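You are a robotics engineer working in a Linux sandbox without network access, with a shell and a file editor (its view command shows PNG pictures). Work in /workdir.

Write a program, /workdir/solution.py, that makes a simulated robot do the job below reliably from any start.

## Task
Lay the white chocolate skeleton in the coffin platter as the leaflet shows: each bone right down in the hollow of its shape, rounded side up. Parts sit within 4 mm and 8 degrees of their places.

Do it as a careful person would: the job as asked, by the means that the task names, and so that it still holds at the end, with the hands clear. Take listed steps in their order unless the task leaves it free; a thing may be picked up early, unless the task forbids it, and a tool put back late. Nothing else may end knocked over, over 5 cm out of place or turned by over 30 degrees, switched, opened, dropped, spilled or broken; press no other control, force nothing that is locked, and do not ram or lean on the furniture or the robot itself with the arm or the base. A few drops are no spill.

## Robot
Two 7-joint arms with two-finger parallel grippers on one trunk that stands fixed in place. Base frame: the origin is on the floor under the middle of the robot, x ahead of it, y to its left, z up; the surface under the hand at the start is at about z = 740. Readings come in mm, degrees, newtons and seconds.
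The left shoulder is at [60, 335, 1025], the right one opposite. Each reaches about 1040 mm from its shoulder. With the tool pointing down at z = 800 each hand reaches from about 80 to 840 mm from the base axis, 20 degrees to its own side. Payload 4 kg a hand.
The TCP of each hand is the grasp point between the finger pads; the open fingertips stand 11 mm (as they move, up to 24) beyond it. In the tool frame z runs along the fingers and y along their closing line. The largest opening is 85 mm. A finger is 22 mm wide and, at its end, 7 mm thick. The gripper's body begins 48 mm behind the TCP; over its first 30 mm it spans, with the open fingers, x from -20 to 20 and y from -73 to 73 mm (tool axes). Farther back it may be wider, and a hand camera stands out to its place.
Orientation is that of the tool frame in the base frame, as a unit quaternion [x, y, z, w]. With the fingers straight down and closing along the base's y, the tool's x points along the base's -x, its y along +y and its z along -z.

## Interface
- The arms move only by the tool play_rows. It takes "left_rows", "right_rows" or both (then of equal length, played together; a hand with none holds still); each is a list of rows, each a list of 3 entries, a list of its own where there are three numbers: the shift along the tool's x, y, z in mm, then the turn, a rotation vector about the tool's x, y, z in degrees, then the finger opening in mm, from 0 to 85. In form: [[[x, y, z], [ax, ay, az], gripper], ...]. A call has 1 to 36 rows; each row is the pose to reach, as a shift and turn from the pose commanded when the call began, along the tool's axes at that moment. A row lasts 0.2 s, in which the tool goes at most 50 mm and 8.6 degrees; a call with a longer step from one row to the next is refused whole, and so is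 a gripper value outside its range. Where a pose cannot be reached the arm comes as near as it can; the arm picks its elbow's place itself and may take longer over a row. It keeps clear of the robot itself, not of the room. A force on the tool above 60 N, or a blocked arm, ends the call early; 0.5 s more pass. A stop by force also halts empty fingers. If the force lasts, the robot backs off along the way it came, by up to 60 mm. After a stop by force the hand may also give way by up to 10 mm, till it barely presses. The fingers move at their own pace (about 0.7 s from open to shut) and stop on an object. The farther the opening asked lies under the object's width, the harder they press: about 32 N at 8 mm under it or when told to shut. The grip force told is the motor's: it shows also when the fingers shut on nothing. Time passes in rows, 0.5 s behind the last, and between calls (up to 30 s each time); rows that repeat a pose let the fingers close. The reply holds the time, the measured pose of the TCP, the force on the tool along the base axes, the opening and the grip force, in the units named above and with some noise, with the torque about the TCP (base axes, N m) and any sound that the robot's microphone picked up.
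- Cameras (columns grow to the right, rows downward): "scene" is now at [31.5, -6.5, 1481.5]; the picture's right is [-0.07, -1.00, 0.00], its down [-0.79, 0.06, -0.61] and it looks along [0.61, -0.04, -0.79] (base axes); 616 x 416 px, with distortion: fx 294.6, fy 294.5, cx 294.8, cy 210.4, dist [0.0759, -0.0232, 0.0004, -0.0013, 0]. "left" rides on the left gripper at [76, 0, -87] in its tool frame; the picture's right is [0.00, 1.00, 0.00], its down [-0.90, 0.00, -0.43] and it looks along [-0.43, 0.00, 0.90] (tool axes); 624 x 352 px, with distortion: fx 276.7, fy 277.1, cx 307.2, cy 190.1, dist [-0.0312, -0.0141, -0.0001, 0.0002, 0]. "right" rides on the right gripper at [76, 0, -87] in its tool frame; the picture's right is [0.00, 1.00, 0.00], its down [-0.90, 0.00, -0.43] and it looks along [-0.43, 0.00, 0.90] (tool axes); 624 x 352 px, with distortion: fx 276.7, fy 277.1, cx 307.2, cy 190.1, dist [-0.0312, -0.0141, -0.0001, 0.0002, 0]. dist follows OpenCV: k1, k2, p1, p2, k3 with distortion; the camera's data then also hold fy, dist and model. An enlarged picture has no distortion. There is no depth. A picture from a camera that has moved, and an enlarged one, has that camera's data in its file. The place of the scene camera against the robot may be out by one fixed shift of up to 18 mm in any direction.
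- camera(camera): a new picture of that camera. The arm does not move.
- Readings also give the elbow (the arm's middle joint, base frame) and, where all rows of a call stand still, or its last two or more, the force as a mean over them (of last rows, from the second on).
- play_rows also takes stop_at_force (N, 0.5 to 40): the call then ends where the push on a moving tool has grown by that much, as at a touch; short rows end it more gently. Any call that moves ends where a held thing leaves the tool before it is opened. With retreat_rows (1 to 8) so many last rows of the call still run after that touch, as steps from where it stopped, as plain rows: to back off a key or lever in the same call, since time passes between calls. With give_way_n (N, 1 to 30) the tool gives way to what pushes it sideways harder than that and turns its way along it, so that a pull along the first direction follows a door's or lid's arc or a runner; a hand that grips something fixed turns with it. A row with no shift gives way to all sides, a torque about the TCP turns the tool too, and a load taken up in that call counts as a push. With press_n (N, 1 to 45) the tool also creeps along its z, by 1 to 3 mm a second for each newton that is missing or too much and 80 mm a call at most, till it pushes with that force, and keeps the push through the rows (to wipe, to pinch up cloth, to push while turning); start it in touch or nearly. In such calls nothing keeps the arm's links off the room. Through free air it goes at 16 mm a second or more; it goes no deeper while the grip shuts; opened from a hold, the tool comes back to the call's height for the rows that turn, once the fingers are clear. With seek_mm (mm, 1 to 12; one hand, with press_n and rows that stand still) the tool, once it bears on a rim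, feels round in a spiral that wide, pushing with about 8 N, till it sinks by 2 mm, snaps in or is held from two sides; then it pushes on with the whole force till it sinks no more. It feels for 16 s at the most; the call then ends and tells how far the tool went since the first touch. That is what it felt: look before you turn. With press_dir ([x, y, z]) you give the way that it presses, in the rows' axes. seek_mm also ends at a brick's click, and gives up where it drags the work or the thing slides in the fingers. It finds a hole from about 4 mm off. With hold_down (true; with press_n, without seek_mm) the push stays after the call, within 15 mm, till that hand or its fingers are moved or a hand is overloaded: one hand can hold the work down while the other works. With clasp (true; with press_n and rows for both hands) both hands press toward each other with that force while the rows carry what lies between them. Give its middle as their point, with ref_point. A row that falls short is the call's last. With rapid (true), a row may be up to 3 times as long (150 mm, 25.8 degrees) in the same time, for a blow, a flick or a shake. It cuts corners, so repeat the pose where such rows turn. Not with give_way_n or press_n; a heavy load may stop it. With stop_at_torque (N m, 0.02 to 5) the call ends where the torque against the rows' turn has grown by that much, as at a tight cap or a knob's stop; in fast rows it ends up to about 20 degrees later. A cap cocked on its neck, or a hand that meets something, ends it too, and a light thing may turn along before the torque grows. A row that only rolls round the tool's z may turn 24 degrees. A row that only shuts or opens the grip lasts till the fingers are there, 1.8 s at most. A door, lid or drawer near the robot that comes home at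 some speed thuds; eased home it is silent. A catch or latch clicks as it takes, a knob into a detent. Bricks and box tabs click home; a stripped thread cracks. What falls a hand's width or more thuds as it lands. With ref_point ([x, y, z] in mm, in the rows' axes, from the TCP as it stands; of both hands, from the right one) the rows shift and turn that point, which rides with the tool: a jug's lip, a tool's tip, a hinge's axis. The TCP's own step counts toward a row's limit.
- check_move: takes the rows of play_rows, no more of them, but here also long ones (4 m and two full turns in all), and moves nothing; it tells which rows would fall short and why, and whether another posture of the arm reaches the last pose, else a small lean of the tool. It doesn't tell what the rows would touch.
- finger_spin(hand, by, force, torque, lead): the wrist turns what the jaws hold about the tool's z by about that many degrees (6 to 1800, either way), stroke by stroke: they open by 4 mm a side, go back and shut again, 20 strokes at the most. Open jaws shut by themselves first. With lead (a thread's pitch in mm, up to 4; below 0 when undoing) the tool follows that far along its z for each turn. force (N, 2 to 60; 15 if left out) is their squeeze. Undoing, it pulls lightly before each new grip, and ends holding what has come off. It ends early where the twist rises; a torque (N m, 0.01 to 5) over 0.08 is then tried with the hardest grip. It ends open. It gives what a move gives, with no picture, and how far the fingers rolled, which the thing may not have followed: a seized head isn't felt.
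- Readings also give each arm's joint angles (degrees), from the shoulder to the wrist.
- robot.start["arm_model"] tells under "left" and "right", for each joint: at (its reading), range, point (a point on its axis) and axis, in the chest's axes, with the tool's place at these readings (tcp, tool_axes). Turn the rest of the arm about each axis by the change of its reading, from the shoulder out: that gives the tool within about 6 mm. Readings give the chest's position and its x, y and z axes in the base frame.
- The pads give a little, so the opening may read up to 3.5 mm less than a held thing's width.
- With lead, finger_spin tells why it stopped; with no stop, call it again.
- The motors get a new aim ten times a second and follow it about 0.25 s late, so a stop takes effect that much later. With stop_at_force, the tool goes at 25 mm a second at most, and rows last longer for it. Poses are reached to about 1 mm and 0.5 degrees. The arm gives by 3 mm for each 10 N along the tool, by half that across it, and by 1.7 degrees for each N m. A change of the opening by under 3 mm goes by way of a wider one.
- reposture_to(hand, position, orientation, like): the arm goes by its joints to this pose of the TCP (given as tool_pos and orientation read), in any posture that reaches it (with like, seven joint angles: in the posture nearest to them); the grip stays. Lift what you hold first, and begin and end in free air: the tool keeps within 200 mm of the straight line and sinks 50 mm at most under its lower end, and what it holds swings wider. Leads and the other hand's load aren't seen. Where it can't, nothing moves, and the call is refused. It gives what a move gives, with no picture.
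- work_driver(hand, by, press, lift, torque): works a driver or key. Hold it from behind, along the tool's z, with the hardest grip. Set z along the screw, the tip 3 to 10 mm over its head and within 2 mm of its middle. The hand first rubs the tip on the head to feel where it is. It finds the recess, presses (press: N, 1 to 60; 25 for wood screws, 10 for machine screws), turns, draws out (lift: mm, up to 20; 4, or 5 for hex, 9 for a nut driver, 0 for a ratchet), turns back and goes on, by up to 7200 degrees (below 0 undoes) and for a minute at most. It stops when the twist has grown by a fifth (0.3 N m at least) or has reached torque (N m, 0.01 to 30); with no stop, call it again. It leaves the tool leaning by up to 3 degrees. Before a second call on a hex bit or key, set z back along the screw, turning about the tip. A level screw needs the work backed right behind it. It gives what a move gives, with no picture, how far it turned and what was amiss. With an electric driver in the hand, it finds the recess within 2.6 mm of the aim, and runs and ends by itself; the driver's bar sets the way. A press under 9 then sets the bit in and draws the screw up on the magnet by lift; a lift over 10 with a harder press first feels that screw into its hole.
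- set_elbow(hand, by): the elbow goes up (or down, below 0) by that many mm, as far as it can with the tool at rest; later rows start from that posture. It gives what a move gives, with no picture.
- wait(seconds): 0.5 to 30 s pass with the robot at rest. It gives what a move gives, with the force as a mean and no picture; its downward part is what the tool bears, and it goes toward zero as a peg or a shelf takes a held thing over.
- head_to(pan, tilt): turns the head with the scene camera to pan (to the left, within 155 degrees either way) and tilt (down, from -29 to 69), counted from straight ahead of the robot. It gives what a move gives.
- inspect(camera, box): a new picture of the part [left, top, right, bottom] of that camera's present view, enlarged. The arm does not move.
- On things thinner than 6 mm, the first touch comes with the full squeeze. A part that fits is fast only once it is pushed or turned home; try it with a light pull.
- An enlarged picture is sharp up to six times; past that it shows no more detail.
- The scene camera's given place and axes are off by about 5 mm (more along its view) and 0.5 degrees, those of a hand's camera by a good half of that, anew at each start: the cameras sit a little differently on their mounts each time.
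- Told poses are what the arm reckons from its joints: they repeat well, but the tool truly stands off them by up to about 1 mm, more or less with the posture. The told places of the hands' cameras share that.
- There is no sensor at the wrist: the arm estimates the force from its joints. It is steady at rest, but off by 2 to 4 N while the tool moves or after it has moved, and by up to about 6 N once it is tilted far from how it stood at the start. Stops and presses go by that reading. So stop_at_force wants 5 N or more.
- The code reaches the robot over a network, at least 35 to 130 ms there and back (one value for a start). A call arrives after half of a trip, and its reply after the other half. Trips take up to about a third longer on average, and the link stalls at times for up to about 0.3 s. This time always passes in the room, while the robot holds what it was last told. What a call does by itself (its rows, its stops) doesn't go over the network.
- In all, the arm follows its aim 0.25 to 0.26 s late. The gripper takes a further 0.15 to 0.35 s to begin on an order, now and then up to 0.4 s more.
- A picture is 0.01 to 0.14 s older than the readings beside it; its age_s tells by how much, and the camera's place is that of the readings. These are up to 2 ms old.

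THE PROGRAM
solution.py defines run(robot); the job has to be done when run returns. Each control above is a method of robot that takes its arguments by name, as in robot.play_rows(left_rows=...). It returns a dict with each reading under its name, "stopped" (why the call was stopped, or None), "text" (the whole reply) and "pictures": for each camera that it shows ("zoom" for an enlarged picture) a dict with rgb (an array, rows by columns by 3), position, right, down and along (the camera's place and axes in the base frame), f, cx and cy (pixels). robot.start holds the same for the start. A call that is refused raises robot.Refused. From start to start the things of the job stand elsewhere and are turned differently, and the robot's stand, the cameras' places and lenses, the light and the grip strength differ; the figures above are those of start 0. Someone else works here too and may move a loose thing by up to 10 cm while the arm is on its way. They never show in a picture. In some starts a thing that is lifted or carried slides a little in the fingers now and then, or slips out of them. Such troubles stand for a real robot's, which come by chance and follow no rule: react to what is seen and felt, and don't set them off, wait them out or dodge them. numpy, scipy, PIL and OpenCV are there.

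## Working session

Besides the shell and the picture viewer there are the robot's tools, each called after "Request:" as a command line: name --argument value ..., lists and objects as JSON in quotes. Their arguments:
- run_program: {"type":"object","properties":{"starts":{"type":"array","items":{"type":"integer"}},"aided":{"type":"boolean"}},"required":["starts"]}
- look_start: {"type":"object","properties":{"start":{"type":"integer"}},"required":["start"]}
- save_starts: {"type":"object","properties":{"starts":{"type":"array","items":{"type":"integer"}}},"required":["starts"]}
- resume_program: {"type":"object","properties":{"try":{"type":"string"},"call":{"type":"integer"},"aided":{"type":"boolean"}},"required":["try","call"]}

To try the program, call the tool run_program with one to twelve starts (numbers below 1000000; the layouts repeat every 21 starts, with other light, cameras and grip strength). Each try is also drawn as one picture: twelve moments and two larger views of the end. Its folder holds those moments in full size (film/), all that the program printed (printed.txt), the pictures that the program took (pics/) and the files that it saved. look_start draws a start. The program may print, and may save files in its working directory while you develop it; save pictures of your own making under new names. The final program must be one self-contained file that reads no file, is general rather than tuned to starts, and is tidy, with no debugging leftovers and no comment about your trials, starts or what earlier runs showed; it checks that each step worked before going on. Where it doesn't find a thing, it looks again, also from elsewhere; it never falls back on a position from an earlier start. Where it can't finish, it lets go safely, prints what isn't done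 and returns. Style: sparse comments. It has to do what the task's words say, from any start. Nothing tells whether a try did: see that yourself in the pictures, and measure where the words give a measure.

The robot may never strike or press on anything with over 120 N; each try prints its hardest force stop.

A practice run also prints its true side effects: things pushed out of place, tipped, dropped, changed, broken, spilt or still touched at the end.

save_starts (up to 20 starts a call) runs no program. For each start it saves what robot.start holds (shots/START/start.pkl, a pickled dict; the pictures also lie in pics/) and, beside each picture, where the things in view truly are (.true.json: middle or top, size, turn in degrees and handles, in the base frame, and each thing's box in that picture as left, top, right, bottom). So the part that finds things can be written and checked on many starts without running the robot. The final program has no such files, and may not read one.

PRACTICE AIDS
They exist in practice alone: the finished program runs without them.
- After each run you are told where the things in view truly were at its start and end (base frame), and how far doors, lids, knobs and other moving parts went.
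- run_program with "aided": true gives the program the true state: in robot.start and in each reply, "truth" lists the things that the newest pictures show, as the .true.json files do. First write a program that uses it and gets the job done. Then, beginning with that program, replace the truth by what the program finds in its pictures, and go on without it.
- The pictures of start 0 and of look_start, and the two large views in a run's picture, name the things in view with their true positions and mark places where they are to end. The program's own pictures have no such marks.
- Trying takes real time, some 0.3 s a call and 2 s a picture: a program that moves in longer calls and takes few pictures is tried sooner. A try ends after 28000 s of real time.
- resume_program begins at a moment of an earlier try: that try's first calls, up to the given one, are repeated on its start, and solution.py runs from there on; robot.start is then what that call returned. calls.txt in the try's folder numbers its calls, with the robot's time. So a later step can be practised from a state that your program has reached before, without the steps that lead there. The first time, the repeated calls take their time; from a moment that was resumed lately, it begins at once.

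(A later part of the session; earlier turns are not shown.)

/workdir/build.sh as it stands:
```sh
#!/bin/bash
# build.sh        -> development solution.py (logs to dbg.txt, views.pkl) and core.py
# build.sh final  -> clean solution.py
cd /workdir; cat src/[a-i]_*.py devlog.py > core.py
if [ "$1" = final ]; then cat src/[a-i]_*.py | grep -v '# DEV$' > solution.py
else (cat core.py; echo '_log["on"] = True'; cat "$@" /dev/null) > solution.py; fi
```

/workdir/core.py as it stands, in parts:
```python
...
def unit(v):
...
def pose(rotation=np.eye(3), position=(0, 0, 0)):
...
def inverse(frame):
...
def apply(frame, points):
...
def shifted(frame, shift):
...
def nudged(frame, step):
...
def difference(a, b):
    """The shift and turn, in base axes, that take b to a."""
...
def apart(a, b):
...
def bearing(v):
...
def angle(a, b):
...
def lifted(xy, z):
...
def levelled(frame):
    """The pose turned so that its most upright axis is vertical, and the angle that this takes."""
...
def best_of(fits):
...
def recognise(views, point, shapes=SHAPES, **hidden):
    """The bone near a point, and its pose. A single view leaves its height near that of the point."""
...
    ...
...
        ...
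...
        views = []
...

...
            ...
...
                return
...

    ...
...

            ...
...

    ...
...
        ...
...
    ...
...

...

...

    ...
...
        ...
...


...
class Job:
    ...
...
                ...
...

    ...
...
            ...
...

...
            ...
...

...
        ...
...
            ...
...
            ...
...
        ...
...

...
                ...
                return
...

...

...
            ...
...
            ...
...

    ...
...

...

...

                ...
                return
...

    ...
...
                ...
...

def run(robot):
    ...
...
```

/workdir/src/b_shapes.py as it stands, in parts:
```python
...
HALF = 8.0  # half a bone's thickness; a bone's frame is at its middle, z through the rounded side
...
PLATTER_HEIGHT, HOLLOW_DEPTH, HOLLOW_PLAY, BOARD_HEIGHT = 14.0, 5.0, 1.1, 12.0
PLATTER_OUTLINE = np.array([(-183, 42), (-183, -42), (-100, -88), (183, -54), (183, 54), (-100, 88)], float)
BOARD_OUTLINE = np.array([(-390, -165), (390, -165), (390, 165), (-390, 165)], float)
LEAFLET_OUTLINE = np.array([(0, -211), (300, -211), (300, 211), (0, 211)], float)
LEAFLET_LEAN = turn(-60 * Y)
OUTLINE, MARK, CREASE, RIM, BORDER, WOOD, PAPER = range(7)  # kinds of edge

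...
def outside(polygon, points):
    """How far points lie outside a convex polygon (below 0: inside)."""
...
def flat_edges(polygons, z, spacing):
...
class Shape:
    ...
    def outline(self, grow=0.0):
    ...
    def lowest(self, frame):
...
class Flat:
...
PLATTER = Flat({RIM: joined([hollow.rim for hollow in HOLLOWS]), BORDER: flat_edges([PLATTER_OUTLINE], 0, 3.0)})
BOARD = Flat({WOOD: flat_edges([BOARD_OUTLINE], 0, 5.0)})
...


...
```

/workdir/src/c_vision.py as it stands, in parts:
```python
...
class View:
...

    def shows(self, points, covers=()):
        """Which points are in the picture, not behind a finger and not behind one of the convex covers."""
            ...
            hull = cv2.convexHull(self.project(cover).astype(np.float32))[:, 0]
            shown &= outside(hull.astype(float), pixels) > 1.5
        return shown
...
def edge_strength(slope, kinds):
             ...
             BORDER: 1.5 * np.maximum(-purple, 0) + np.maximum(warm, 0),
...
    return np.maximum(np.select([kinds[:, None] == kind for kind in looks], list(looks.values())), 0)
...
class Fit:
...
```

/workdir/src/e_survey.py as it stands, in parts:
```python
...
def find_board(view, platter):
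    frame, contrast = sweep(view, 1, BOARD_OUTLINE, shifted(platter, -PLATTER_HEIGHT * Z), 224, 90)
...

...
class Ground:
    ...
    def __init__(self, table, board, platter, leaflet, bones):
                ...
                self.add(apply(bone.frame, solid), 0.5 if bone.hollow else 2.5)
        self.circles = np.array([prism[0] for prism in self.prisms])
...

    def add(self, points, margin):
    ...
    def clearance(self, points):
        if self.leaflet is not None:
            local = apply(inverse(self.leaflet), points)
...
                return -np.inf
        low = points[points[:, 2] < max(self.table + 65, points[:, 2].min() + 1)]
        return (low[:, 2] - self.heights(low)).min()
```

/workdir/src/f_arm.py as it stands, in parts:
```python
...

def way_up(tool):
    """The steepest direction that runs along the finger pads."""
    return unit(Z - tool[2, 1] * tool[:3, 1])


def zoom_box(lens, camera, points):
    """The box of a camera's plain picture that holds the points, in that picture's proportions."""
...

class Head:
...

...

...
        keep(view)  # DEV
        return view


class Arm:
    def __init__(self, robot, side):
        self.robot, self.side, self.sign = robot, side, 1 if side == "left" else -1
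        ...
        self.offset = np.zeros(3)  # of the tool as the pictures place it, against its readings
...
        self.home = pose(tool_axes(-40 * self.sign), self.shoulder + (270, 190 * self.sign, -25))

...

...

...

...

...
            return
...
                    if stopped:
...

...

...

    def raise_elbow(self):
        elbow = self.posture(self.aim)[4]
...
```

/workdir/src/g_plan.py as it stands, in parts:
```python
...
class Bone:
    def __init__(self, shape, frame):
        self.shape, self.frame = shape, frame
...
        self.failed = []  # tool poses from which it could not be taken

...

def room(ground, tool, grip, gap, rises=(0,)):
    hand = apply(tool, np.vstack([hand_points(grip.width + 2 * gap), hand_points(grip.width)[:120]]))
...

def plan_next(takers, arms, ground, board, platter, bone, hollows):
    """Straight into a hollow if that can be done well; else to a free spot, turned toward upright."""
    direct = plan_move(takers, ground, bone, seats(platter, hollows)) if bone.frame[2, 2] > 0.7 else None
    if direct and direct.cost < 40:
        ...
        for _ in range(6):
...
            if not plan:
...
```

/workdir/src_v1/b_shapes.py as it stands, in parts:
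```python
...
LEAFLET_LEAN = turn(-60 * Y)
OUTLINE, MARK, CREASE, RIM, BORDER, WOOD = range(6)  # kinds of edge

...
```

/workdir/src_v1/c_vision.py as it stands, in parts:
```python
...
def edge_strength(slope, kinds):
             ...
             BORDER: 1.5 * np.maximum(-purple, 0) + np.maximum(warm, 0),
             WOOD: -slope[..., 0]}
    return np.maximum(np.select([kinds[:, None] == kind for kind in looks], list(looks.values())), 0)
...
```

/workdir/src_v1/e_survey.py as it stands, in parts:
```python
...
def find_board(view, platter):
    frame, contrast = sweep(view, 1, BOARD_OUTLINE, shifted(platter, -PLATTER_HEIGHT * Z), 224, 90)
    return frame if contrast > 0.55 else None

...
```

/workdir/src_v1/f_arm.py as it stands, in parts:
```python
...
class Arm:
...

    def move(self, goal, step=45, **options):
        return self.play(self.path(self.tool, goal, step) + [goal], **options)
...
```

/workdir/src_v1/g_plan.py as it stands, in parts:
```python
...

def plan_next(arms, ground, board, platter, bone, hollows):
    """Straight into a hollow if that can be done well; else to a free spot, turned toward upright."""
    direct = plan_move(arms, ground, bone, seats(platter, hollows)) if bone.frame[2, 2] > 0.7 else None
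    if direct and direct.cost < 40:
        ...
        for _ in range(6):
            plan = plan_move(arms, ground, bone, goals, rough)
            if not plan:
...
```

View /workdir/shots/6/pics/000_left.png

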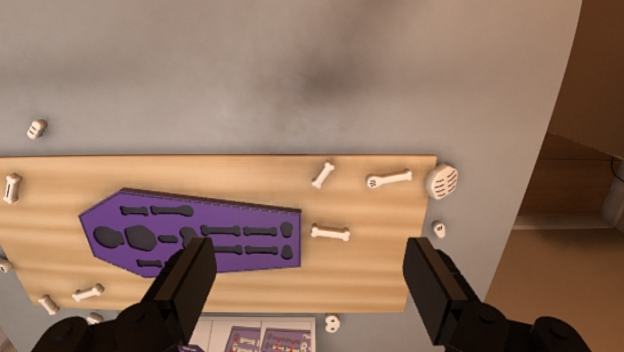

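```bash
cd /workdir && python3 - <<'E'
p='src/e_survey.py'; s=open(p).read()
old=s[s.index('        if self.leaflet is not None:'):s.index('        low = points[')]
new='''        if self.leaflet is not None:
            local = apply(inverse(self.leaflet), points)
            margin = np.clip(0.13 * local[:, 0], 4, 15)
            if ((local[:, 2] < margin) & (outside(LEAFLET_OUTLINE, local) < margin)).any():
                return -np.inf
'''
s=s.replace(old,new)
s=s.replace("        self.circles = np.array([prism[0] for prism in self.prisms])\n","        self.circles = np.array([prism[0] for prism in self.prisms])\n        self.top = max(platter[2, 3] + 2 * HALF - HOLLOW_DEPTH, *(prism[3] for prism in self.prisms))\n")
s=s.replace("return frame if contrast > 0.55 else None","note('board contrast', contrast)  # DEV\n    return frame if contrast > 0.3 else None")
open(p,'w').write(s)

p='src/b_shapes.py'; s=open(p).read()
s=s.replace("OUTLINE, MARK, CREASE, RIM, BORDER, WOOD = range(6)","OUTLINE, MARK, CREASE, RIM, BORDER, WOOD, PAPER = range(7)")
s=s.replace("BOARD = Flat({WOOD: flat_edges([BOARD_OUTLINE], 0, 5.0)})\n","BOARD = Flat({WOOD: flat_edges([BOARD_OUTLINE], 0, 5.0)})\nLEAFLET = Flat({PAPER: flat_edges([LEAFLET_OUTLINE], 0, 5.0)})\n")
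open(p,'w').write(s)
p='src/c_vision.py'; s=open(p).read()
s=s.replace("WOOD: -slope[..., 0]}","WOOD: -slope[..., 0],\n             PAPER: -blue}")
open(p,'w').write(s)

p='src/f_arm.py'; s=open(p).read()
s=s.replace('''class Arm:
''','''class Head:
    def __init__(self, robot):
        self.robot, self.lens, self.correction = robot, robot.start["pictures"]["scene"], np.eye(4)

    def turn_to(self, pan, tilt):
        self.robot.head_to(pan=float(pan), tilt=float(np.clip(tilt, -29, 69)))
        self.lens = self.robot.camera(camera="scene")["pictures"]["scene"]

    def look(self, points=None):
        box = [0, 0, *self.lens["rgb"].shape[1::-1]]
        if points is not None:
            box = zoom_box(self.lens, View(self.lens, self.correction).frame, points)
        view = View(self.robot.inspect(camera="scene", box=box)["pictures"]["zoom"], self.correction)
        keep(view)  # DEV
        return view


class Arm:
''')
s=s.replace("        self.home = pose(","        self.load = np.zeros((0, 3))  # points of a held bone, in the tool frame\n        self.home = pose(")
a=s.index('    def move(self, goal'); b=s.index('    def raise_elbow')
s=s[:a]+'''    def routes(self, goal, ground):
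        """Ways to a pose: straight up, across above everything, and straight down."""
        points = np.vstack([hand_points(round(self.opening)), self.load])
        middle = (self.tool[:3, 3] + goal[:3, 3]) / 2
        hubs = [self.shoulder + unit((middle - self.shoulder) * [1, 1, 0]) * reach for reach in (520, 430)]

        def raised(frame, level):
            return shifted(frame, max(0, level - apply(frame, points)[:, 2].min()) * Z)

        for rise, hub in itertools.product((14, 30, 60, 110), [None] + hubs):
            ends = [raised(frame, ground.top + rise) for frame in (self.tool, goal)]
            via = [] if hub is None else [pose(end[:3, :3], (*hub[:2], end[2, 3])) for end in ends]
            stops = [ends[0], *via, ends[1]]
            across = [frame for a, b in zip(stops, stops[1:]) for frame in self.path(a, b)]
            swept = [apply(frame, points) for frame in across]
            if all(part[:, 2].min() > ground.top + 8 and ground.clearance(part) > 0 for part in swept):
                up, down = ([] if apart(a, b)[0] < 1 else [a] + self.path(a, b, 20) + [b]
                            for a, b in ((self.tool, ends[0]), (ends[1], goal)))
                yield up[1:] + across + (down or [goal])

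    def travel(self, goal, ground):
        if max(apart(self.tool, goal)) < 0.5:
            return
        for slack in (0.3, 1.5, np.inf):
            for route in self.routes(goal, ground):
                if np.isfinite(self.strain(np.array(route), slack)).all():
                    stopped = self.play(route)
                    if stopped:
                        raise Trouble(stopped)
                    return self.raise_elbow()
        raise Trouble("no free way for the arm")

    def lower(self, goal, force=7):
        """Goes to a pose, slowly at the end and only as far as a first touch; returns how far short it stayed."""
        near = shifted(goal, unit(self.tool[:3, 3] - goal[:3, 3]) * min(8, apart(self.tool, goal)[0]))
        stopped = self.play(self.path(self.tool, near, 5) + self.path(near, goal, 2.1) + [goal], stop_at_force=force)
        return max(self.tool[2, 3] - goal[2, 3], 0.01) if stopped else 0.0

    def rise(self, distance):
        goal = shifted(self.tool, distance * way_up(self.tool))
        return self.play(self.path(self.tool, goal, 9) + [goal])

    def grip(self, opening):
        self.opening = float(np.clip(opening, 0, 85))
        self.play([self.tool] * 2)

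    def holds(self):
        return self.read("gripper_force") > 5 and self.read("opening") > self.opening + 0.5

    def viewpoints(self, ground, point, yaw, distance, offsets):
        """Tool poses side by side, turned about as asked, from which the camera sees a point clear of the fingers."""
        hinge = unit(np.cross(point - self.shoulder, Z))
        sight = self.mount[:3, 3] + distance * unit(Z - 0.23 * X)
        options = []
        for spin, lean in itertools.product(range(-180, 180, 15), range(-20, 61, 10)):
            axes = tool_axes(yaw + spin, lean * hinge)
            frames = np.array([pose(axes, point - axes @ (sight + offset * Y)) for offset in offsets])
            slant = angle(axes @ (Z - 0.23 * X), -Z)
            options.append((2 * self.strain(frames).max() + 0.1 * abs(lean) + 0.012 * slant ** 2 + 0.12 * abs(spin), frames))
        for cost, frames in sorted(options, key=lambda option: option[0]):
            if np.isfinite(cost) and all(ground.clearance(apply(frame, hand_points(85))) > 45 for frame in frames):
                return min(frames, frames[::-1], key=lambda order: apart(order[0], self.tool)[0])
        return None

'''+s[b:]
s=s.replace('''def zoom_box(''','''def way_up(tool):
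    """The steepest direction that runs along the finger pads."""
    return unit(Z - tool[2, 1] * tool[:3, 1])


def zoom_box(''')
open(p,'w').write(s)
p='src/g_plan.py'; s=open(p).read()
a=s.index('def way_up'); b=s.index('def room(')
s=s[:a]+s[b:]
s=s.replace('''        self.hollow = None
        self.failed''','''        self.hollow, self.examined = None, False
        self.failed''')
open(p,'w').write(s)
E
cat > src/h_scene.py <<'E'
# ---------------------------------------------------------------- what the robot knows of the table

NOMINAL_TABLE = 740.0
ON_LEVEL = stiffness((5, 5, 0.02), (0.01, 0.01, 2))  # a thing that can only slide and turn


def outline_of(frame, outline, margin=0.0):
    return apply(frame, lifted(outline + margin * np.sign(outline - outline.mean(0)), 0))


class Scene:
    def __init__(self, robot):
        self.head, self.arms = Head(robot), [Arm(robot, "left"), Arm(robot, "right")]
        self.table = NOMINAL_TABLE
        self.platter = self.board = self.leaflet = self.held = None
        self.bones, self.leads = [], []  # leads are pale spots that the head could not make out

    def ground(self, without=None):
        bones = [bone for bone in self.bones if bone not in (without, self.held)]
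        return Ground(self.table, self.board, self.platter, self.leaflet, bones)

    def covers(self, without=None):
        return [apply(bone.frame, solid) for bone in self.bones if bone is not without for solid in bone.shape.solids]

    def empty_hollows(self):
        return [hollow for hollow in HOLLOWS if all(bone.hollow is not hollow for bone in self.bones)]

    def park(self, arm):
        low = (arm.home[2, 3] - self.table - 95) * Z
        arm.travel(shifted(arm.home, -low) if len(arm.load) else arm.home, self.ground())

    def go(self, arm, goal):
        for other in self.arms:
            if other is not arm and apart(other.tool, other.home)[0] > 10:
                self.park(other)
        arm.travel(goal, self.ground())

    def pictures(self, arm, point, yaw, radius, offsets, distance=215):
        frames = arm.viewpoints(self.ground(), point, yaw, distance, offsets)
        if frames is None:
            raise Trouble("no place to look from")
        views = []
        for frame in frames:
            self.go(arm, frame)
            views.append(arm.look(ball(point, radius)))
        return views

    def begin(self):
        """Clears the view, finds the platter and measures all cameras against it."""
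        for arm in self.arms:
            arm.play(arm.path(arm.tool, arm.home))
            arm.raise_elbow()
        for gaze in (None, (0, 50), (30, 50), (-30, 50), (0, 35), (0, 65)):
            if gaze:
                self.head.turn_to(*gaze)
            if self.find_furniture():
                self.calibrate()
                return
        raise Trouble("the platter and its board were not found")

    def find_furniture(self):
        view = self.head.look()
        platter = find_platter(view, self.table + BOARD_HEIGHT + PLATTER_HEIGHT)
        board = None if platter is None else find_board(view, platter)
        if board is None:
            return False
        self.move_platter(platter)
        self.board, self.leaflet = board, find_leaflet(view, platter, self.table)
        return True

    def calibrate(self):
        cameras, sightings = [*self.arms, self.head], []

        def sight(camera):
            view = camera.look(outline_of(self.platter, PLATTER_OUTLINE, 35))
            rough = sweep(view, 2, PLATTER_OUTLINE, self.platter, 32, 0)[0]
            fit = align(PLATTER, rough, [view], stiffness(20, 2), (4, 2.5, 1.5, 0.7, 0.3))
            keep_fit("calibrate", fit, [view])  # DEV
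            if fit.share > 0.6:
                spread = np.linalg.inv(fit.information) + np.linalg.inv(stiffness(0.4, 0.08))
                weights = np.linalg.cholesky(np.linalg.inv(spread)).T
                sightings.append((cameras.index(camera), view.told, inverse(view.frame) @ fit.frame, weights))

        sight(self.head)
        for arm in self.arms:
            ahead = bearing(self.platter[:3, 3] - arm.shoulder)
            for spin in (-110, -35, 35, 110):
                frames = arm.viewpoints(self.ground(), self.platter[:3, 3], ahead + arm.sign * spin, 270, [0])
                if frames is not None:
                    self.go(arm, frames[0])
                    sight(arm)

        def unpack(values):
            platter = nudged(self.platter, np.r_[values[:3], 0, 0, values[3]])
            return platter, [nudged(np.eye(4), step) for step in values[4:].reshape(3, 6)]

        def misfit(values):
            platter, corrections = unpack(values)
            expected = np.repeat([3, 0.35, 3, 0.35, 12, 0.5], 3)
            return np.concatenate([weights @ difference(told @ corrections[index] @ seen, platter)
                                   for index, told, seen, weights in sightings] + [values[4:] / expected, [values[2] / 0.3]])

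        self.platter, corrections = unpack(least_squares(misfit, np.zeros(22), loss="soft_l1", f_scale=2).x)
        self.table = self.platter[2, 3] - BOARD_HEIGHT - PLATTER_HEIGHT
        for camera, correction in zip(cameras, corrections):
            camera.correction = correction
        note("calibrated", self.platter[:3, 3], bearing(self.platter[:3, 0]), *[difference(c, np.eye(4)) for c in corrections])  # DEV
        [note("  misfit", index, difference(told @ corrections[index] @ seen, self.platter)) for index, told, seen, _ in sightings]  # DEV

    def move_platter(self, frame):
        for bone in self.bones:
            if bone.hollow:
                bone.frame = frame @ inverse(self.platter) @ bone.frame
        self.platter = frame

    def survey(self):
        """Finds everything anew with the head."""
        for arm in sorted(self.arms, key=lambda arm: -apart(arm.tool, arm.home)[0]):
            if apart(arm.tool, arm.home)[0] > 10:
                self.park(arm)
        before = self.platter
        if not self.find_furniture():
            raise Trouble("the platter is out of sight")
        close = self.head.look(outline_of(self.platter, PLATTER_OUTLINE, 20))
        fit = align(PLATTER, self.platter, [close], ON_LEVEL, (3, 1.5, 0.7), covers=self.covers(self.held))
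        keep_fit("survey", fit, [close])  # DEV
        self.move_platter(before if apart(fit.frame, before)[0] < 1.5 and apart(fit.frame, before)[1] < 0.5 else fit.frame)
        wide = self.head.look(outline_of(self.board, BOARD_OUTLINE, 150))
        self.board = align(BOARD, self.board, [wide], ON_LEVEL, (4, 2)).frame
        keep_fit("survey", Fit(BOARD, self.board, [wide]), [wide])  # DEV
        if self.leaflet is not None:
            self.leaflet = align(LEAFLET, self.leaflet, [wide], ON_LEVEL, (6, 3, 2)).frame
            keep_fit("survey", Fit(LEAFLET, self.leaflet, [wide]), [wide])  # DEV
        earlier = self.bones
        self.bones = [bone for bone in earlier if bone is self.held or bone.hollow and
                      align(bone.shape, bone.frame, [close], stiffness(0.5, 0.5), (1, 0.6)).share > 0.6]
        self.leads, zooms = [], [close]
        for spot in pale_spots(wide, self.board, 150):
            for _ in range(4):
                spot = spot[wide.shows(spot, self.pale_things(), 3)]
                if len(spot) < 30 or not self.make_out(wide, spot, zooms):
                    break
        for bone, old in itertools.product(self.bones, earlier):
            if bone.shape is old.shape and apart(bone.frame, old.frame)[0] < 10:
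                bone.failed = old.failed

    def pale_things(self):
        leaflet = [] if self.leaflet is None else [outline_of(self.leaflet, LEAFLET_OUTLINE)]
        hands = [apply(arm.tool, np.vstack([hand_points(85), arm.load])) for arm in self.arms]
        return self.covers(self.held) + leaflet + hands

    def make_out(self, wide, spot, zooms):
        """Adds the bone that best explains a pale spot, if one does."""
        ground = Ground(self.table, self.board, self.platter, None, [])
        seeds = [spot.mean(0)]
        for point in spot[::3]:
            if np.linalg.norm(seeds - point, axis=1).min() > 15:
                seeds.append(point)
        fits = []
        for seed in seeds[:14]:
            seed = wide.on_level(wide.project(seed[None]), ground.heights(seed + ball(0, 14)).mean() + HALF)[0]
            if not any(zoom.shows(ball(seed, 42)).all() for zoom in zooms):
                zooms.append(self.head.look(ball(seed, 45)))
            view = max(zooms, key=lambda zoom: (zoom.shows(ball(seed, 42)).sum(), zoom.focal))
            fits.append(recognise([view], seed))
            fits[-1].view = view  # DEV
            if fits[-1].share > 0.85:
                break
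        fit = best_of(fits)
        keep_fit("spot", fit, [fit.view], size=len(spot), tries=len(fits))  # DEV
        if fit.share < 0.62 or any(apart(fit.frame, bone.frame)[0] < 9 for bone in self.bones if bone is not self.held):
            self.leads.append(spot.mean(0))
            return False
        self.bones.append(Bone(fit.model, fit.frame))
        return True

    def settled(self, fit, eye):
        """The fitted pose, moved along the line of sight until the bone rests on the level that is near."""
        levels = self.table + np.cumsum([0, BOARD_HEIGHT, PLATTER_HEIGHT - HOLLOW_DEPTH, HOLLOW_DEPTH])
        drop = min(levels - fit.model.lowest(fit.frame), key=abs)
        ray = fit.frame[:3, 3] - eye
        return shifted(fit.frame, ray * drop / ray[2]) if abs(drop) < 2.5 else fit.frame

    def examine(self, arm, point, yaw):
        """Looks at a place from three sides; returns the bone that lies there, if any."""
        first, middle, last = self.pictures(arm, point, yaw, 62, (-100, 0, 100))
        views = [middle, first, last]
        self.board = align(BOARD, self.board, views, stiffness((1.5, 1.5, 0.02), 0.01), (2, 1, 0.5), covers=self.covers()).frame
        keep_fit("examine", Fit(BOARD, self.board, views), views)  # DEV
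        near = [bone for bone in self.bones if not bone.hollow and np.linalg.norm(bone.frame[:3, 3] - point) < 62]
        found = None
        for place in [point] + [bone.frame[:3, 3] for bone in near if np.linalg.norm(bone.frame[:3, 3] - point) > 1]:
            fit = recognise(views, place)
            keep_fit("examine", fit, views)  # DEV
            if fit.share < 0.72:
                continue
            same = [bone for bone in self.bones if apart(bone.frame, fit.frame)[0] < 11 or np.allclose(bone.frame[:3, 3], place)]
            bone = same[0] if same else Bone(fit.model, fit.frame)
            self.bones = [other for other in self.bones if other not in same] + [bone]
            bone.shape, bone.frame, bone.examined = fit.model, self.settled(fit, middle.eye), True
            bone.hollow = self.seated_in(fit)
            found = bone if place is point else found
        return found

    def seated_in(self, fit, platter=None):
        local = inverse(self.platter if platter is None else platter) @ fit.frame
        top = apply(local, fit.model.corners)[:, 2].max() + HOLLOW_DEPTH - 2 * HALF
        for hollow in HOLLOWS:
            errors = [apart(local, hollow.seat @ twin) for twin in hollow.shape.twins]
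            if hollow.shape is fit.model and top < 2.2 and any(shift < 3 and spin < 8 for shift, spin in errors):
                return hollow
        return None

    def check_seats(self, arm, point, radius):
        """Looks at the platter round a point and notes which of the bones there lie right down in their hollows."""
        views = self.pictures(arm, point, yaw_and_lean(arm.tool)[0], radius + 35, (-75, 75), 190)
        platter = align(PLATTER, self.platter, views, stiffness((5, 5, 1), (0.1, 0.1, 2)), covers=self.covers())
        keep_fit("check", platter, views)  # DEV
        if platter.share < 0.55:
            raise Trouble("the platter has moved")
        for bone in self.bones:
            if bone.hollow and np.linalg.norm(bone.frame[:3, 3] - point) < radius:
                fit = align(bone.shape, platter.frame @ inverse(self.platter) @ bone.frame, views, stiffness(4, (3, 3, 6)),
                            (2, 1, 0.5, 0.3), floor=platter.frame[2, 3] + 0.5)
                keep_fit("check", fit, views, seat=min((difference(inverse(platter.frame) @ fit.frame, bone.hollow.seat @ t) for t in bone.shape.twins), key=np.linalg.norm))  # DEV
                bone.frame = self.platter @ inverse(platter.frame) @ fit.frame
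                bone.hollow = self.seated_in(fit, platter.frame) if fit.share > 0.7 else None


E
cat > src/i_job.py <<'E'
# ---------------------------------------------------------------- the job

HOVER = 22.0
SQUEEZE = 5.0  # how far under a bone's width the fingers are told to go


class Job:
    def __init__(self, robot):
        self.scene = Scene(robot)
        self.plan = None

    def work(self):
        scene = self.scene
        scene.begin()
        tries = dict.fromkeys(HOLLOWS, 0)
        surveyed = checked = False
        for _ in range(90):
            waiting = [hollow for hollow in scene.empty_hollows() if tries[hollow] < 12]
            if checked and not waiting:
                break
            try:
                if not surveyed:
                    self.back_off()
                    scene.survey()
                    surveyed = True
                checked = False
                if scene.held:
                    self.replan()
                    self.deliver()
                elif waiting:
                    tries[waiting[0]] += 1
                    self.advance(waiting[0].shape, tries[waiting[0]])
                else:
                    self.check_all()
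                    checked = True
            except Trouble as trouble:
                note("TROUBLE", trouble)  # DEV
                print(f"Looking again: {trouble}")
                surveyed = False

    def nearest_arm(self, point):
        return min(self.scene.arms, key=lambda arm: abs(np.linalg.norm((point - arm.shoulder)[:2]) - 480))

    def hollows_for(self, shape):
        return [hollow for hollow in self.scene.empty_hollows() if hollow.shape is shape]

    def plan_for(self, bone, arms, hollows):
        scene = self.scene
        plan = plan_next(arms, scene.arms, scene.ground(bone), scene.board, scene.platter, bone, hollows)
        note("plan", bone.shape.name, *((plan.arm.side, "width", plan.grip.width, "gap", plan.gap, "cost", plan.cost, "hold", apply(plan.hold, plan.grip.middle), "pick", *yaw_and_lean(plan.pick), "place", plan.place[:3, 3], *yaw_and_lean(plan.place), bool(plan.goal.hollow)) if plan else ()))  # DEV
        return plan

    def advance(self, shape, attempt):
        """Brings a bone of this shape one move nearer to its hollow."""
        scene = self.scene
        loose = [bone for bone in scene.bones if bone.shape is shape and not bone.hollow]
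        if not loose:
            return self.search(shape)
        bone = min(loose, key=lambda bone: (len(bone.failed) // 2, not bone.examined))
        if not self.move(bone, self.hollows_for(shape)):
            others = [other for other in scene.bones if other is not bone and not other.hollow]
            others = [other for other in others if apart(other.frame, bone.frame)[0] < 75]
            if not others or not self.move(others[attempt % len(others)], []):
                raise Trouble(f"no way to take the {shape.name}")

    def move(self, bone, hollows):
        """Looks at a bone with the hand that is to take it, and moves it. False if there is no way to take it."""
        scene, shape = self.scene, bone.shape
        plan = self.plan_for(bone, scene.arms, hollows)
        for _ in range(2):
            point = bone.frame[:3, 3]
            arm = plan.arm if plan else self.nearest_arm(point)
            bone = scene.examine(arm, point, yaw_and_lean(plan.pick if plan else arm.tool)[0])
            if not bone:
                raise Trouble(f"the {shape.name} is not where it was")
            if bone.shape is not shape or bone.hollow:
                return True
            plan = self.plan_for(bone, [arm], hollows) or self.plan_for(bone, scene.arms, hollows)
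            if not plan:
                return False
            if plan.arm is arm:
                break
        self.plan = plan
        self.take(bone)
        self.deliver()
        return True

    def take(self, bone):
        scene, plan, arm = self.scene, self.plan, self.plan.arm
        arm.opening = min(85.0, plan.grip.width + 2 * plan.gap)
        scene.go(arm, shifted(plan.pick, HOVER * way_up(plan.pick)))
        view = arm.look(ball(bone.frame[:3, 3], bone.shape.radius + 12))
        fit = align(bone.shape, bone.frame, [view], stiffness((1, 1, 0.05), (0.2, 0.2, 1.5)))
        keep_fit("pregrasp", fit, [view], step=difference(fit.frame, bone.frame))  # DEV
        if fit.share < 0.55 or apart(fit.frame, bone.frame)[0] > 3:
            bone.failed.append(plan.pick)
            raise Trouble(f"the {bone.shape.name} has moved")
        pick = shifted(plan.pick, 0.5 * (fit.frame[:3, 3] - bone.frame[:3, 3]))
        short = arm.lower(pick)
        if short:
            arm.rise(1)
            plan.hold = inverse(pose(pick[:3, :3], arm.tool[:3, 3])) @ pick @ plan.hold
        if short > 3:
            bone.failed.append(plan.pick)
            raise Trouble("a finger met something")
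        arm.grip(plan.grip.width - SQUEEZE)
        if not arm.holds() or arm.read("opening") > plan.grip.width + 2:
            bone.failed.append(plan.pick)
            arm.grip(plan.grip.width + 2 * plan.gap)
            raise Trouble(f"the fingers did not close well on the {bone.shape.name}")
        scene.held, arm.load = bone, apply(plan.hold, bone.shape.corners[::3])
        bone.failed.append(plan.pick)
        if arm.rise(HOVER) or not arm.holds():
            raise Trouble(f"the {bone.shape.name} did not come up")
        bone.failed = []

    def replan(self, into_hollow=True):
        """Chooses anew where the held bone goes."""
        scene, plan, bone = self.scene, self.plan, self.scene.held
        ground = scene.ground()
        hollows = self.hollows_for(bone.shape) if into_hollow and plan.goal.hollow else []
        if plan_release(plan, ground, bone.shape, seats(scene.platter, hollows)):
            return
        planned = plan.place @ plan.hold
        attitudes = [(levelled(planned)[0][:3, :3], 0), (planned[:3, :3], 15), (levelled(plan.pick @ plan.hold)[0][:3, :3], 40)]
        for extra, spot in itertools.product((0, 3, 8), free_spots(scene.arms, ground, scene.board)):
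            if plan_release(plan, ground, bone.shape, rests(bone.shape, attitudes, spot + extra * Z)):
                return
        raise Trouble(f"no place to set the {bone.shape.name} down")

    def look_at_hold(self):
        """Measures how the bone sits in the fingers; returns the picture."""
        plan, arm, bone = self.plan, self.plan.arm, self.scene.held
        view = arm.look(ball(plan.goal.frame[:3, 3] + 8 * Z, 62))
        frame = view.tool @ plan.hold
        prior = stiffness((1.5, 1, 0.15), (0.3, 1.0, 1.5), view.tool[:3, :3])
        fit = align(bone.shape, frame, [view], prior)
        keep_fit("held", fit, [view], step=difference(inverse(view.tool) @ fit.frame, plan.hold))  # DEV
        free = stiffness((4, 0.5, 4), (0.5, 12, 2), view.tool[:3, :3])
        starts = [view.tool @ nudged(plan.hold, np.array([x, 0, z, 0, pitch, 0.0]))
                  for x, z, pitch in itertools.product((0, -4, 4), (0, 4), (0, -12, 12))]
        slid = best_of([align(bone.shape, start, [view], free, (2, 1, 0.5, 0.3)) for start in starts])
        keep_fit("slid", slid, [view], step=difference(inverse(view.tool) @ slid.frame, plan.hold))  # DEV
        if slid.score > fit.score + 0.12 * fit.count:
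            fit = slid
        if fit.share > 0.55:
            plan.hold = inverse(view.tool) @ fit.frame
        bone.frame = view.tool @ plan.hold
        return view

    def deliver(self):
        scene, plan, arm, bone = self.scene, self.plan, self.plan.arm, self.scene.held
        for attempt in range(7):
            scene.go(arm, shifted(plan.place, HOVER * Z))
            view = self.look_at_hold()
            goal, seen = plan.goal, scene.platter
            if goal.hollow:
                fit = align(PLATTER, scene.platter, [view], ON_LEVEL, (2, 1, 0.5, 0.3), covers=scene.covers())
                keep_fit("hover", fit, [view], step=apply(fit.frame, goal.hollow.seat[:3, 3]) - apply(scene.platter, goal.hollow.seat[:3, 3]))  # DEV
                if fit.share < 0.5:
                    raise Trouble("the platter has moved")
                seen = fit.frame
            before = plan.place
            if not plan_release(plan, scene.ground(), bone.shape, [goal]):
                self.replan()
                continue
            if apart(before, plan.place)[1] > 6:
                continue
            place = shifted(seen @ inverse(scene.platter) @ plan.place, -0.7 * Z)
            arm.play(arm.path(arm.tool, shifted(place, 14 * Z), 6))
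            short = arm.lower(place)
            if not arm.holds():
                raise Trouble(f"the {bone.shape.name} slipped out of the fingers")
            if short < (2 if goal.hollow else 5):
                return self.release()
            arm.rise(HOVER - short)
            if not goal.hollow:
                raise Trouble("something lies in the way")
            self.replan(attempt < 2)
        raise Trouble(f"the {bone.shape.name} could not be set down")

    def release(self):
        scene, plan, arm, bone = self.scene, self.plan, self.plan.arm, self.scene.held
        gap = next((gap for gap in (6, 3.5) if room(scene.ground(), plan.place, plan.grip, gap) > -1), RELEASE_GAP)
        arm.grip(plan.grip.width + 2 * gap)
        scene.held, arm.load = None, arm.load[:0]
        bone.frame, bone.hollow = shifted(levelled(plan.goal.frame)[0], -0.7 * Z), plan.goal.hollow
        arm.rise(HOVER)
        if bone.hollow:
            scene.check_seats(arm, bone.frame[:3, 3], 30)

    def back_off(self):
        """Takes the hands up off whatever they are near, and notes whether a bone has been lost."""
        scene = self.scene
        for arm in scene.arms:
            if len(arm.load):
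                arm.grip(arm.opening)
                if not arm.holds():
                    scene.bones.remove(scene.held)
                    scene.held, arm.load = None, arm.load[:0]
            if arm.tool[2, 3] < scene.ground().top + 30:
                arm.rise(HOVER)

    def search(self, shape):
        """Looks closely at whatever else might be the missing bone."""
        scene = self.scene

        def surplus(bone):
            return sum(other.shape is bone.shape for other in scene.bones) > sum(h.shape is bone.shape for h in HOLLOWS)

        doubtful = [bone for bone in scene.bones if not bone.examined and not bone.hollow]
        points = [bone.frame[:3, 3] for bone in doubtful if surplus(bone)] + scene.leads
        points += [bone.frame[:3, 3] for bone in doubtful if not surplus(bone)]
        for point in points:
            arm = self.nearest_arm(point)
            scene.examine(arm, point, yaw_and_lean(arm.tool)[0])
            if any(bone.shape is shape and not bone.hollow for bone in scene.bones) or not self.hollows_for(shape):
                return
        raise Trouble(f"no {shape.name} was found")

    def check_all(self):
        for x in (-115, -20, 85, 140):
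            point = apply(self.scene.platter, x * X)
            self.scene.check_seats(self.nearest_arm(point), point, 65)

    def finish(self):
        """Sets down anything still held, takes the hands clear and tells what is not done."""
        scene = self.scene
        if scene.platter is not None:
            for arm in scene.arms:
                try:
                    if len(arm.load):
                        arm.lower(shifted(arm.tool, (scene.table - apply(arm.tool, arm.load)[:, 2].min()) * Z))
                        arm.grip(self.plan.grip.width + 2 * RELEASE_GAP)
                        arm.load = arm.load[:0]
                    scene.park(arm)
                except Trouble as trouble:
                    print(f"The {arm.side} arm could not be parked: {trouble}")
        missing = [hollow.shape.name for hollow in scene.empty_hollows()]
        print(f"Not laid in the platter: {', '.join(missing)}." if missing else "The skeleton is laid in the platter.")


def run(robot):
    job = Job(robot)
    try:
        job.work()
    except (Trouble, robot.Refused) as trouble:
        print(f"Stopped: {trouble}")
    job.finish()
E
python3 - <<'E'
p='/workdir/src/g_plan.py'; s=open(p).read()
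s=s.replace("def plan_next(arms, ground, board","def plan_next(takers, arms, ground, board")
s=s.replace("direct = plan_move(arms, ground, bone,","direct = plan_move(takers, ground, bone,").replace("plan = plan_move(arms, ground, bone, goals, rough)","plan = plan_move(takers, ground, bone, goals, rough)")
open(p,'w').write(s)
E
sed -i 's/plan_next(arms,g/plan_next(arms,arms,g/' t6.py
sed -i 's/\[a-h\]_/[a-i]_/g' build.sh
cat > devlog.py <<'E'


import pickle as _pickle
import time as _time
import traceback as _traceback
np.set_printoptions(precision=2, suppress=True, linewidth=250)
_log = {"file": None, "views": [], "t0": _time.time(), "on": False, "truth": [], "calls": 0}


def note(*a):
    if _log["on"]:
        _log["file"] = _log["file"] or open("dbg.txt", "w")
        print(f"{_time.time() - _log['t0']:.0f} c{_log['calls']}", *[round(float(x), 2) if isinstance(x, (float, np.floating)) else x for x in a], file=_log["file"], flush=True)


def keep(view):
    view.number = len(_log["views"])
    _log["views"].append(view.number)
    if _log["on"]:
        data = {k: v for k, v in vars(view).items() if k not in ("log", "rgb")}
        data["png"], data["truth"], data["call"] = cv2.imencode(".png", view.rgb)[1], _log["truth"], _log["calls"]
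        with open("views.pkl", "ab") as f:
            _pickle.dump(("view", data), f)


def keep_fit(tag, fit, views, **more):
    name = getattr(fit.model, "name", {id(PLATTER): "platter", id(BOARD): "board", id(LEAFLET): "leaflet"}.get(id(fit.model)))
    rivals = [g for g in getattr(fit, "rivals", []) if g.model is not fit.model or min(apart(fit.frame, g.frame @ t)[1] for t in g.model.twins) > 40]
    true = ()
    if _log["truth"] and hasattr(fit.model, "name"):
        t = min((t for t in _log["truth"] if "centre" in t), key=lambda t: np.linalg.norm(t["centre"] - fit.frame[:3, 3]) + 99 * ("choc" not in t["name"]))
        true = ("| TRUE", "ok" if t["name"].endswith(name) else "WRONG " + t["name"], (fit.frame[:3, 3] - t["centre"]).round(1), t["yaw"], t["tilt"])
    note("FIT", tag, [v.number for v in views], name, fit.frame[:3, 3].round(1), "yaw", round(bearing(fit.frame[:3, 0]), 1), "tilt", round(angle(fit.frame[:3, 2], Z), 1),
         f"score {fit.score:.0f}/{fit.count}", "share", fit.share, *(("2nd", round(best_of(rivals).score)) if rivals else ()), *[x for kv in more.items() for x in kv], *true)
    if _log["on"]:
        with open("views.pkl", "ab") as f:
            _pickle.dump(("fit", dict(tag=tag, name=name, frame=fit.frame, views=[v.number for v in views], share=fit.share, more=more)), f)


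class _Spy:
    def __init__(self, robot):
        self._robot, self.start, self.Refused = robot, robot.start, robot.Refused

    def __getattr__(self, name):
        def call(**kw):
            try:
                reply = getattr(self._robot, name)(**kw)
            except self.Refused as why:
                note("REFUSED", name, why)
                raise
            _log["calls"] += 1
            if reply.get("pictures"):
                _log["truth"] = reply.get("truth") or []
            return reply
        return call


_run = run


def run(robot):
    try:
        _run(_Spy(robot))
    except Exception:
        note(_traceback.format_exc())
        print(_traceback.format_exc()[-700:])
    note("END")
E
./build.sh && python3 t6.py 6 13
```

```text
6 1 s shinT180 l54:35/45c40 l54:35/45c39 l12:0/0c0 | foot r19:20/20c12 l30:0/0c0
13 4 s rib  r50:25/25c12 r50:5/5c1 | spinT90 r16R:0/0c10 r33:30/50c41 r15:0/0c0 | uppeT180 r44:35/45c41 r44:35/45c40 l11:0/0c1 | uppeT30 r43R:27/53c49 r11:5/9c18 | shin l12:5/5c8 r12:0/0c0 | foot r19:15/15c8 r30:0/0c0
```

```bash
cd /workdir && cat > lim.py <<'E'
_adv = Job.advance
def _limited(self, shape, attempt, n=[0]):
    n[0] += 1
    if n[0] > 3: raise RuntimeError("dev limit")
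    return _adv(self, shape, attempt)
Job.advance = _limited
E
cat > lim2.py <<'E'
_bo = Job.back_off
def _limited2(self, n=[0]):
    n[0] += 1
    if n[0] > 7: raise RuntimeError("dev limit troubles")
    return _bo(self)
Job.back_off = _limited2
E
./build.sh lim.py lim2.py
```

```text
(no output)
```

Request:
run_program --starts '[16]' --aided true

```text
start 16: the program ran to its end; ended at 48 s after 26 calls; force stops 0; side effects: none; picture: runs/008_start16/film.png
truly, at the start (base frame, mm): coffin platter middle [650.0, -44.0, 759.0], turned -90.0 degrees; chocolate skull middle [606.0, -360.0, 760.0], turned 139.0 degrees; chocolate rib cage middle [472.0, 78.0, 756.0], turned 47.0 degrees; chocolate spine middle [517.0, -358.0, 760.0], turned -152.0 degrees; chocolate pelvis middle [551.0, 326.0, 760.0], turned 28.0 degrees; chocolate upper arm bone middle [471.0, 159.0, 748.0], turned 99.0 degrees; chocolate upper arm bone middle [668.0, -452.0, 748.0], turned -45.0 degrees; chocolate forearm middle [514.0, -125.0, 760.0], turned 66.0 degrees; chocolate forearm middle [627.0, 345.0, 760.0], turned 169.0 degrees; chocolate thigh bone middle [785.0, -388.0, 760.0], turned 169.0 degrees; chocolate thigh bone middle [614.0, 190.0, 760.0], turned -99.0 degrees; chocolate shin bone middle [704.0, 229.0, 760.0], turned 11.0 degrees; chocolate shin bone middle [505.0, -421.0, 760.0], turned 169.0 degrees; chocolate foot middle [773.0, 113.0, 760.0], turned -24.0 degrees; chocolate foot middle [697.0, -354.0, 760.0], turned -75.0 degrees; bone board middle [650.0, -42.0, 746.0], turned -90.0 degrees
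truly, at the end (base frame, mm): coffin platter middle [650.0, -44.0, 759.0], turned -90.0 degrees; chocolate skull middle [606.0, -360.0, 760.0], turned 139.0 degrees; chocolate rib cage middle [472.0, 78.0, 756.0], turned 47.0 degrees; chocolate spine middle [517.0, -358.0, 760.0], turned -152.0 degrees; chocolate pelvis middle [551.0, 326.0, 760.0], turned 28.0 degrees; chocolate upper arm bone middle [471.0, 159.0, 748.0], turned 99.0 degrees; chocolate upper arm bone middle [668.0, -452.0, 748.0], turned -45.0 degrees; chocolate forearm middle [514.0, -125.0, 760.0], turned 66.0 degrees; chocolate forearm middle [627.0, 345.0, 760.0], turned 169.0 degrees; chocolate thigh bone middle [785.0, -388.0, 760.0], turned 169.0 degrees; chocolate thigh bone middle [614.0, 190.0, 760.0], turned -99.0 degrees; chocolate shin bone middle [704.0, 229.0, 760.0], turned 11.0 degrees; chocolate shin bone middle [505.0, -421.0, 760.0], turned 169.0 degrees; chocolate foot middle [773.0, 113.0, 760.0], turned -24.0 degrees; chocolate foot middle [697.0, -354.0, 760.0], turned -75.0 degrees
Traceback (most recent call last):
  File "solution.py", line 1667, in run
    _run(_Spy(robot))
    ~~~~^^^^^^^^^^^^^
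  File "solution.py", line 1601, in run
    job.work()
    ~~~~~~~~^^
  File "solution.py", line 1379, in work
    scene.survey()
    ~~~~~~~~~~~~^^
  File "solution.py", line 1266, in survey
    spot = spot[wide.shows(spot, self.pale_things(), 3)]
                ~~~~~~~~~~^^^^^^^^^^^^^^^^^^^^^^^^^^^^^
TypeError: View.shows() takes from 2 to 3 positional arguments but 4 were given
```

```bash
cd /workdir && sed -i 's/def shows(self, points, covers=()):/def shows(self, points, covers=(), margin=1.5):/; s/shown &= outside(hull.astype(float), pixels) > 1.5/shown \&= outside(hull.astype(float), pixels) > margin/' src/c_vision.py && cut -c1-260 runs/008_start16/dbg.txt | head -44; ./build.sh lim.py lim2.py
```

```text
3 c1 left play 18 [330.  520.1 999.8] [ 0.5   0.7  -0.8  -0.18  0.19  0.12] [-75.9  10.8 -47.1 107.5   8.5  65.6  65.7] [ 0.4 -1.8  0. ] 85.0 0.0 4.2 None []
5 c2 right play 18 [ 330.  -519.9  999.8] [ 0.4  -0.8   0.1   0.25 -0.03 -0.12] [-35.5   6.4   0.2 108.8  -0.3  64.9  75.8] [-0.5  1.   0.8] 85.0 0.0 8.5 None []
7 c3 board contrast 0.59
9 c4 FIT calibrate [1] platter [656.  -35.1 777.7] yaw -90.0 tilt 0.5 score 1055/1309 share 1.0
12 c5 left play 15 [646.84  -9.46 940.37] [-0.64 -0.84 -0.57  0.22 -0.13 -0.  ] [ 12.1  57.5 -53.9  51.   46.6  77.9  89.8] [-0.1 -2.2 -0.3] 85.0 0.0 13.5 None []
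13 c6 elbow 48.47 [ 19.6  51.2 -27.7  51.6  23.5  71.4  99.6] [-0.74 -0.82  0.41  0.08 -0.15 -0.01] 15.3
14 c7 FIT calibrate [2] platter [648.2 -41.3 769.7] yaw -89.8 tilt 0.3 score 861/1165 share 1.0
16 c8 left play 11 [628.74  -4.97 937.26] [-0.54 -0.13  0.54 -0.18 -0.14 -0.21] [ 24.7  46.3 -12.6  58.4  10.   65.9  30.5] [-0.2 -2.   0.4] 85.0 0.1 18.4 None []
16 c9 FIT calibrate [3] platter [646.4 -44.8 770. ] yaw -89.8 tilt 0.6 score 993/1135 share 1.0
18 c10 left play 10 [619.37 -19.94 937.14] [-0.17 -0.56  0.36 -0.04  0.    0.08] [ 33.4  45.7   3.2  58.4  -2.5  66.  -34.3] [-0.3 -0.7  1.5] 85.0 0.2 21.3 None []
19 c11 FIT calibrate [4] platter [649.4 -47.7 770.8] yaw -89.8 tilt 0.1 score 1146/1309 share 1.0
21 c12 left play 11 [631.46 -33.83 940.23] [ 0.24 -0.27 -0.53 -0.24 -0.04  0.19] [  40.1   48.8   19.3   53.   -15.9   70.  -103.2] [-0.6 -1.7  0.1] 85.0 0.1 24.5 None []
22 c13 FIT calibrate [5] platter [652.8 -45.7 770.8] yaw -89.8 tilt 0.4 score 984/1188 share 1.0
26 c14 left play 17 [329.65 520.66 999.62] [0.65 0.04 0.48 0.04 0.11 0.01] [-73.3   9.9 -43.7 107.6   7.6  65.4  66.9] [ 0.4 -0.6 -0.6] 85.0 0.0 28.9 None []
29 c15 right play 15 [672.12 -45.79 942.13] [-0.12  0.49 -0.43  0.    0.   -0.03] [ 19.6  60.8 -24.8  28.5  21.5  93.  105. ] [-0.1 -1.4 -0.2] 85.0 0.0 32.6 None []
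29 c16 FIT calibrate [6] platter [651.4 -42.7 765.5] yaw -90.0 tilt 0.2 score 1020/1183 share 1.0
32 c17 right play 12 [626.13 -62.11 937.26] [-0.13  0.11 -0.36  0.23 -0.02  0.1 ] [ 18.9  41.5 -12.2  67.8   9.2  61.4  30.1] [-0.6 -0.4  1.3] 85.0 0.1 36.0 None []
33 c18 FIT calibrate [7] platter [651.2 -44.7 765.6] yaw -90.0 tilt 0.3 score 1103/1207 share 1.0
35 c19 right play 10 [618.2  -46.27 937.27] [-0.7  -0.53 -0.27 -0.14  0.13 -0.01] [ 29.3  40.7   4.7  68.1  -3.5  61.5 -33.5] [-1.  -0.2  1.3] 85.0 0.2 38.9 None []
36 c20 FIT calibrate [8] platter [649.4 -44.8 765.4] yaw -90.0 tilt 0.1 score 1188/1309 share 1.0
38 c21 right play 12 [659.01 -19.95 942.14] [-0.51  0.35 -0.14 -0.16 -0.01  0.03] [  31.9   59.    19.7   30.   -16.8   92.5 -106. ] [-1.5  0.8  0.6] 85.0 0.1 42.2 None []
39 c22 FIT calibrate [9] platter [648.6 -43.1 766.3] yaw -90.0 tilt 0.6 score 940/1052 share 1.0
40 c22 calibrated [650.17 -44.07 766.18] -90.08 [-3.03 -3.1   3.28 -0.18 -0.14  0.25] [-1.07 -1.37 -0.94 -0.25 -0.06  0.04] [ 8.56  3.97  4.97 -0.48  0.01  0.09]
40 c22   misfit 2 [ 0.03  0.01 -0.03 -0.03 -0.02 -0.02]
40 c22   misfit 0 [ 0.23 -0.52 -0.05 -0.05  0.03  0.03]
40 c22   misfit 0 [ 0.14 -0.23  0.23 -0.32  0.15  0.03]
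40 c22   misfit 0 [ 0.14 -0.48  0.31 -0.01  0.24 -0.04]
40 c22   misfit 0 [ 0.01 -0.82  0.04  0.02  0.39 -0.07]
40 c22   misfit 1 [-0.    0.8  -0.2  -0.04 -0.2   0.02]
40 c22   misfit 1 [ 0.    0.39 -0.06  0.05  0.26 -0.01]
40 c22   misfit 1 [-0.14  0.42 -0.02 -0.01  0.26  0.  ]
40 c22   misfit 1 [-0.18  0.6   0.57 -0.38 -0.07  0.02]
43 c23 right play 17 [ 329.7  -520.05  999.94] [ 0.3   0.05  0.66 -0.03 -0.25  0.13] [-75.4   9.8 -45.8 107.9   7.6  65.1  66.9] [ 0.2 -2.1  0.5] 85.0 0.1 47.0 None []
45 c24 board contrast 0.64
46 c25 FIT survey [11] platter [650.2 -44.1 766.2] yaw -90.1 tilt 0.0 score 1072/1309 share 1.0
47 c26 FIT survey [12] board [648.9 -42.  752.2] yaw -90.1 tilt 0.0 score 384/444 share 0.93
47 c26 FIT survey [12] leaflet [841.5 -44.4 740.2] yaw 0.9 tilt 60.0 score 218/198 share 1.0
47 c26 Traceback (most recent call last):
  File "solution.py", line 1667, in run
    _run(_Spy(robot))
    ~~~~^^^^^^^^^^^^^
  File "solution.py", line 1601, in run
    job.work()
    ~~~~~~~~^^
```

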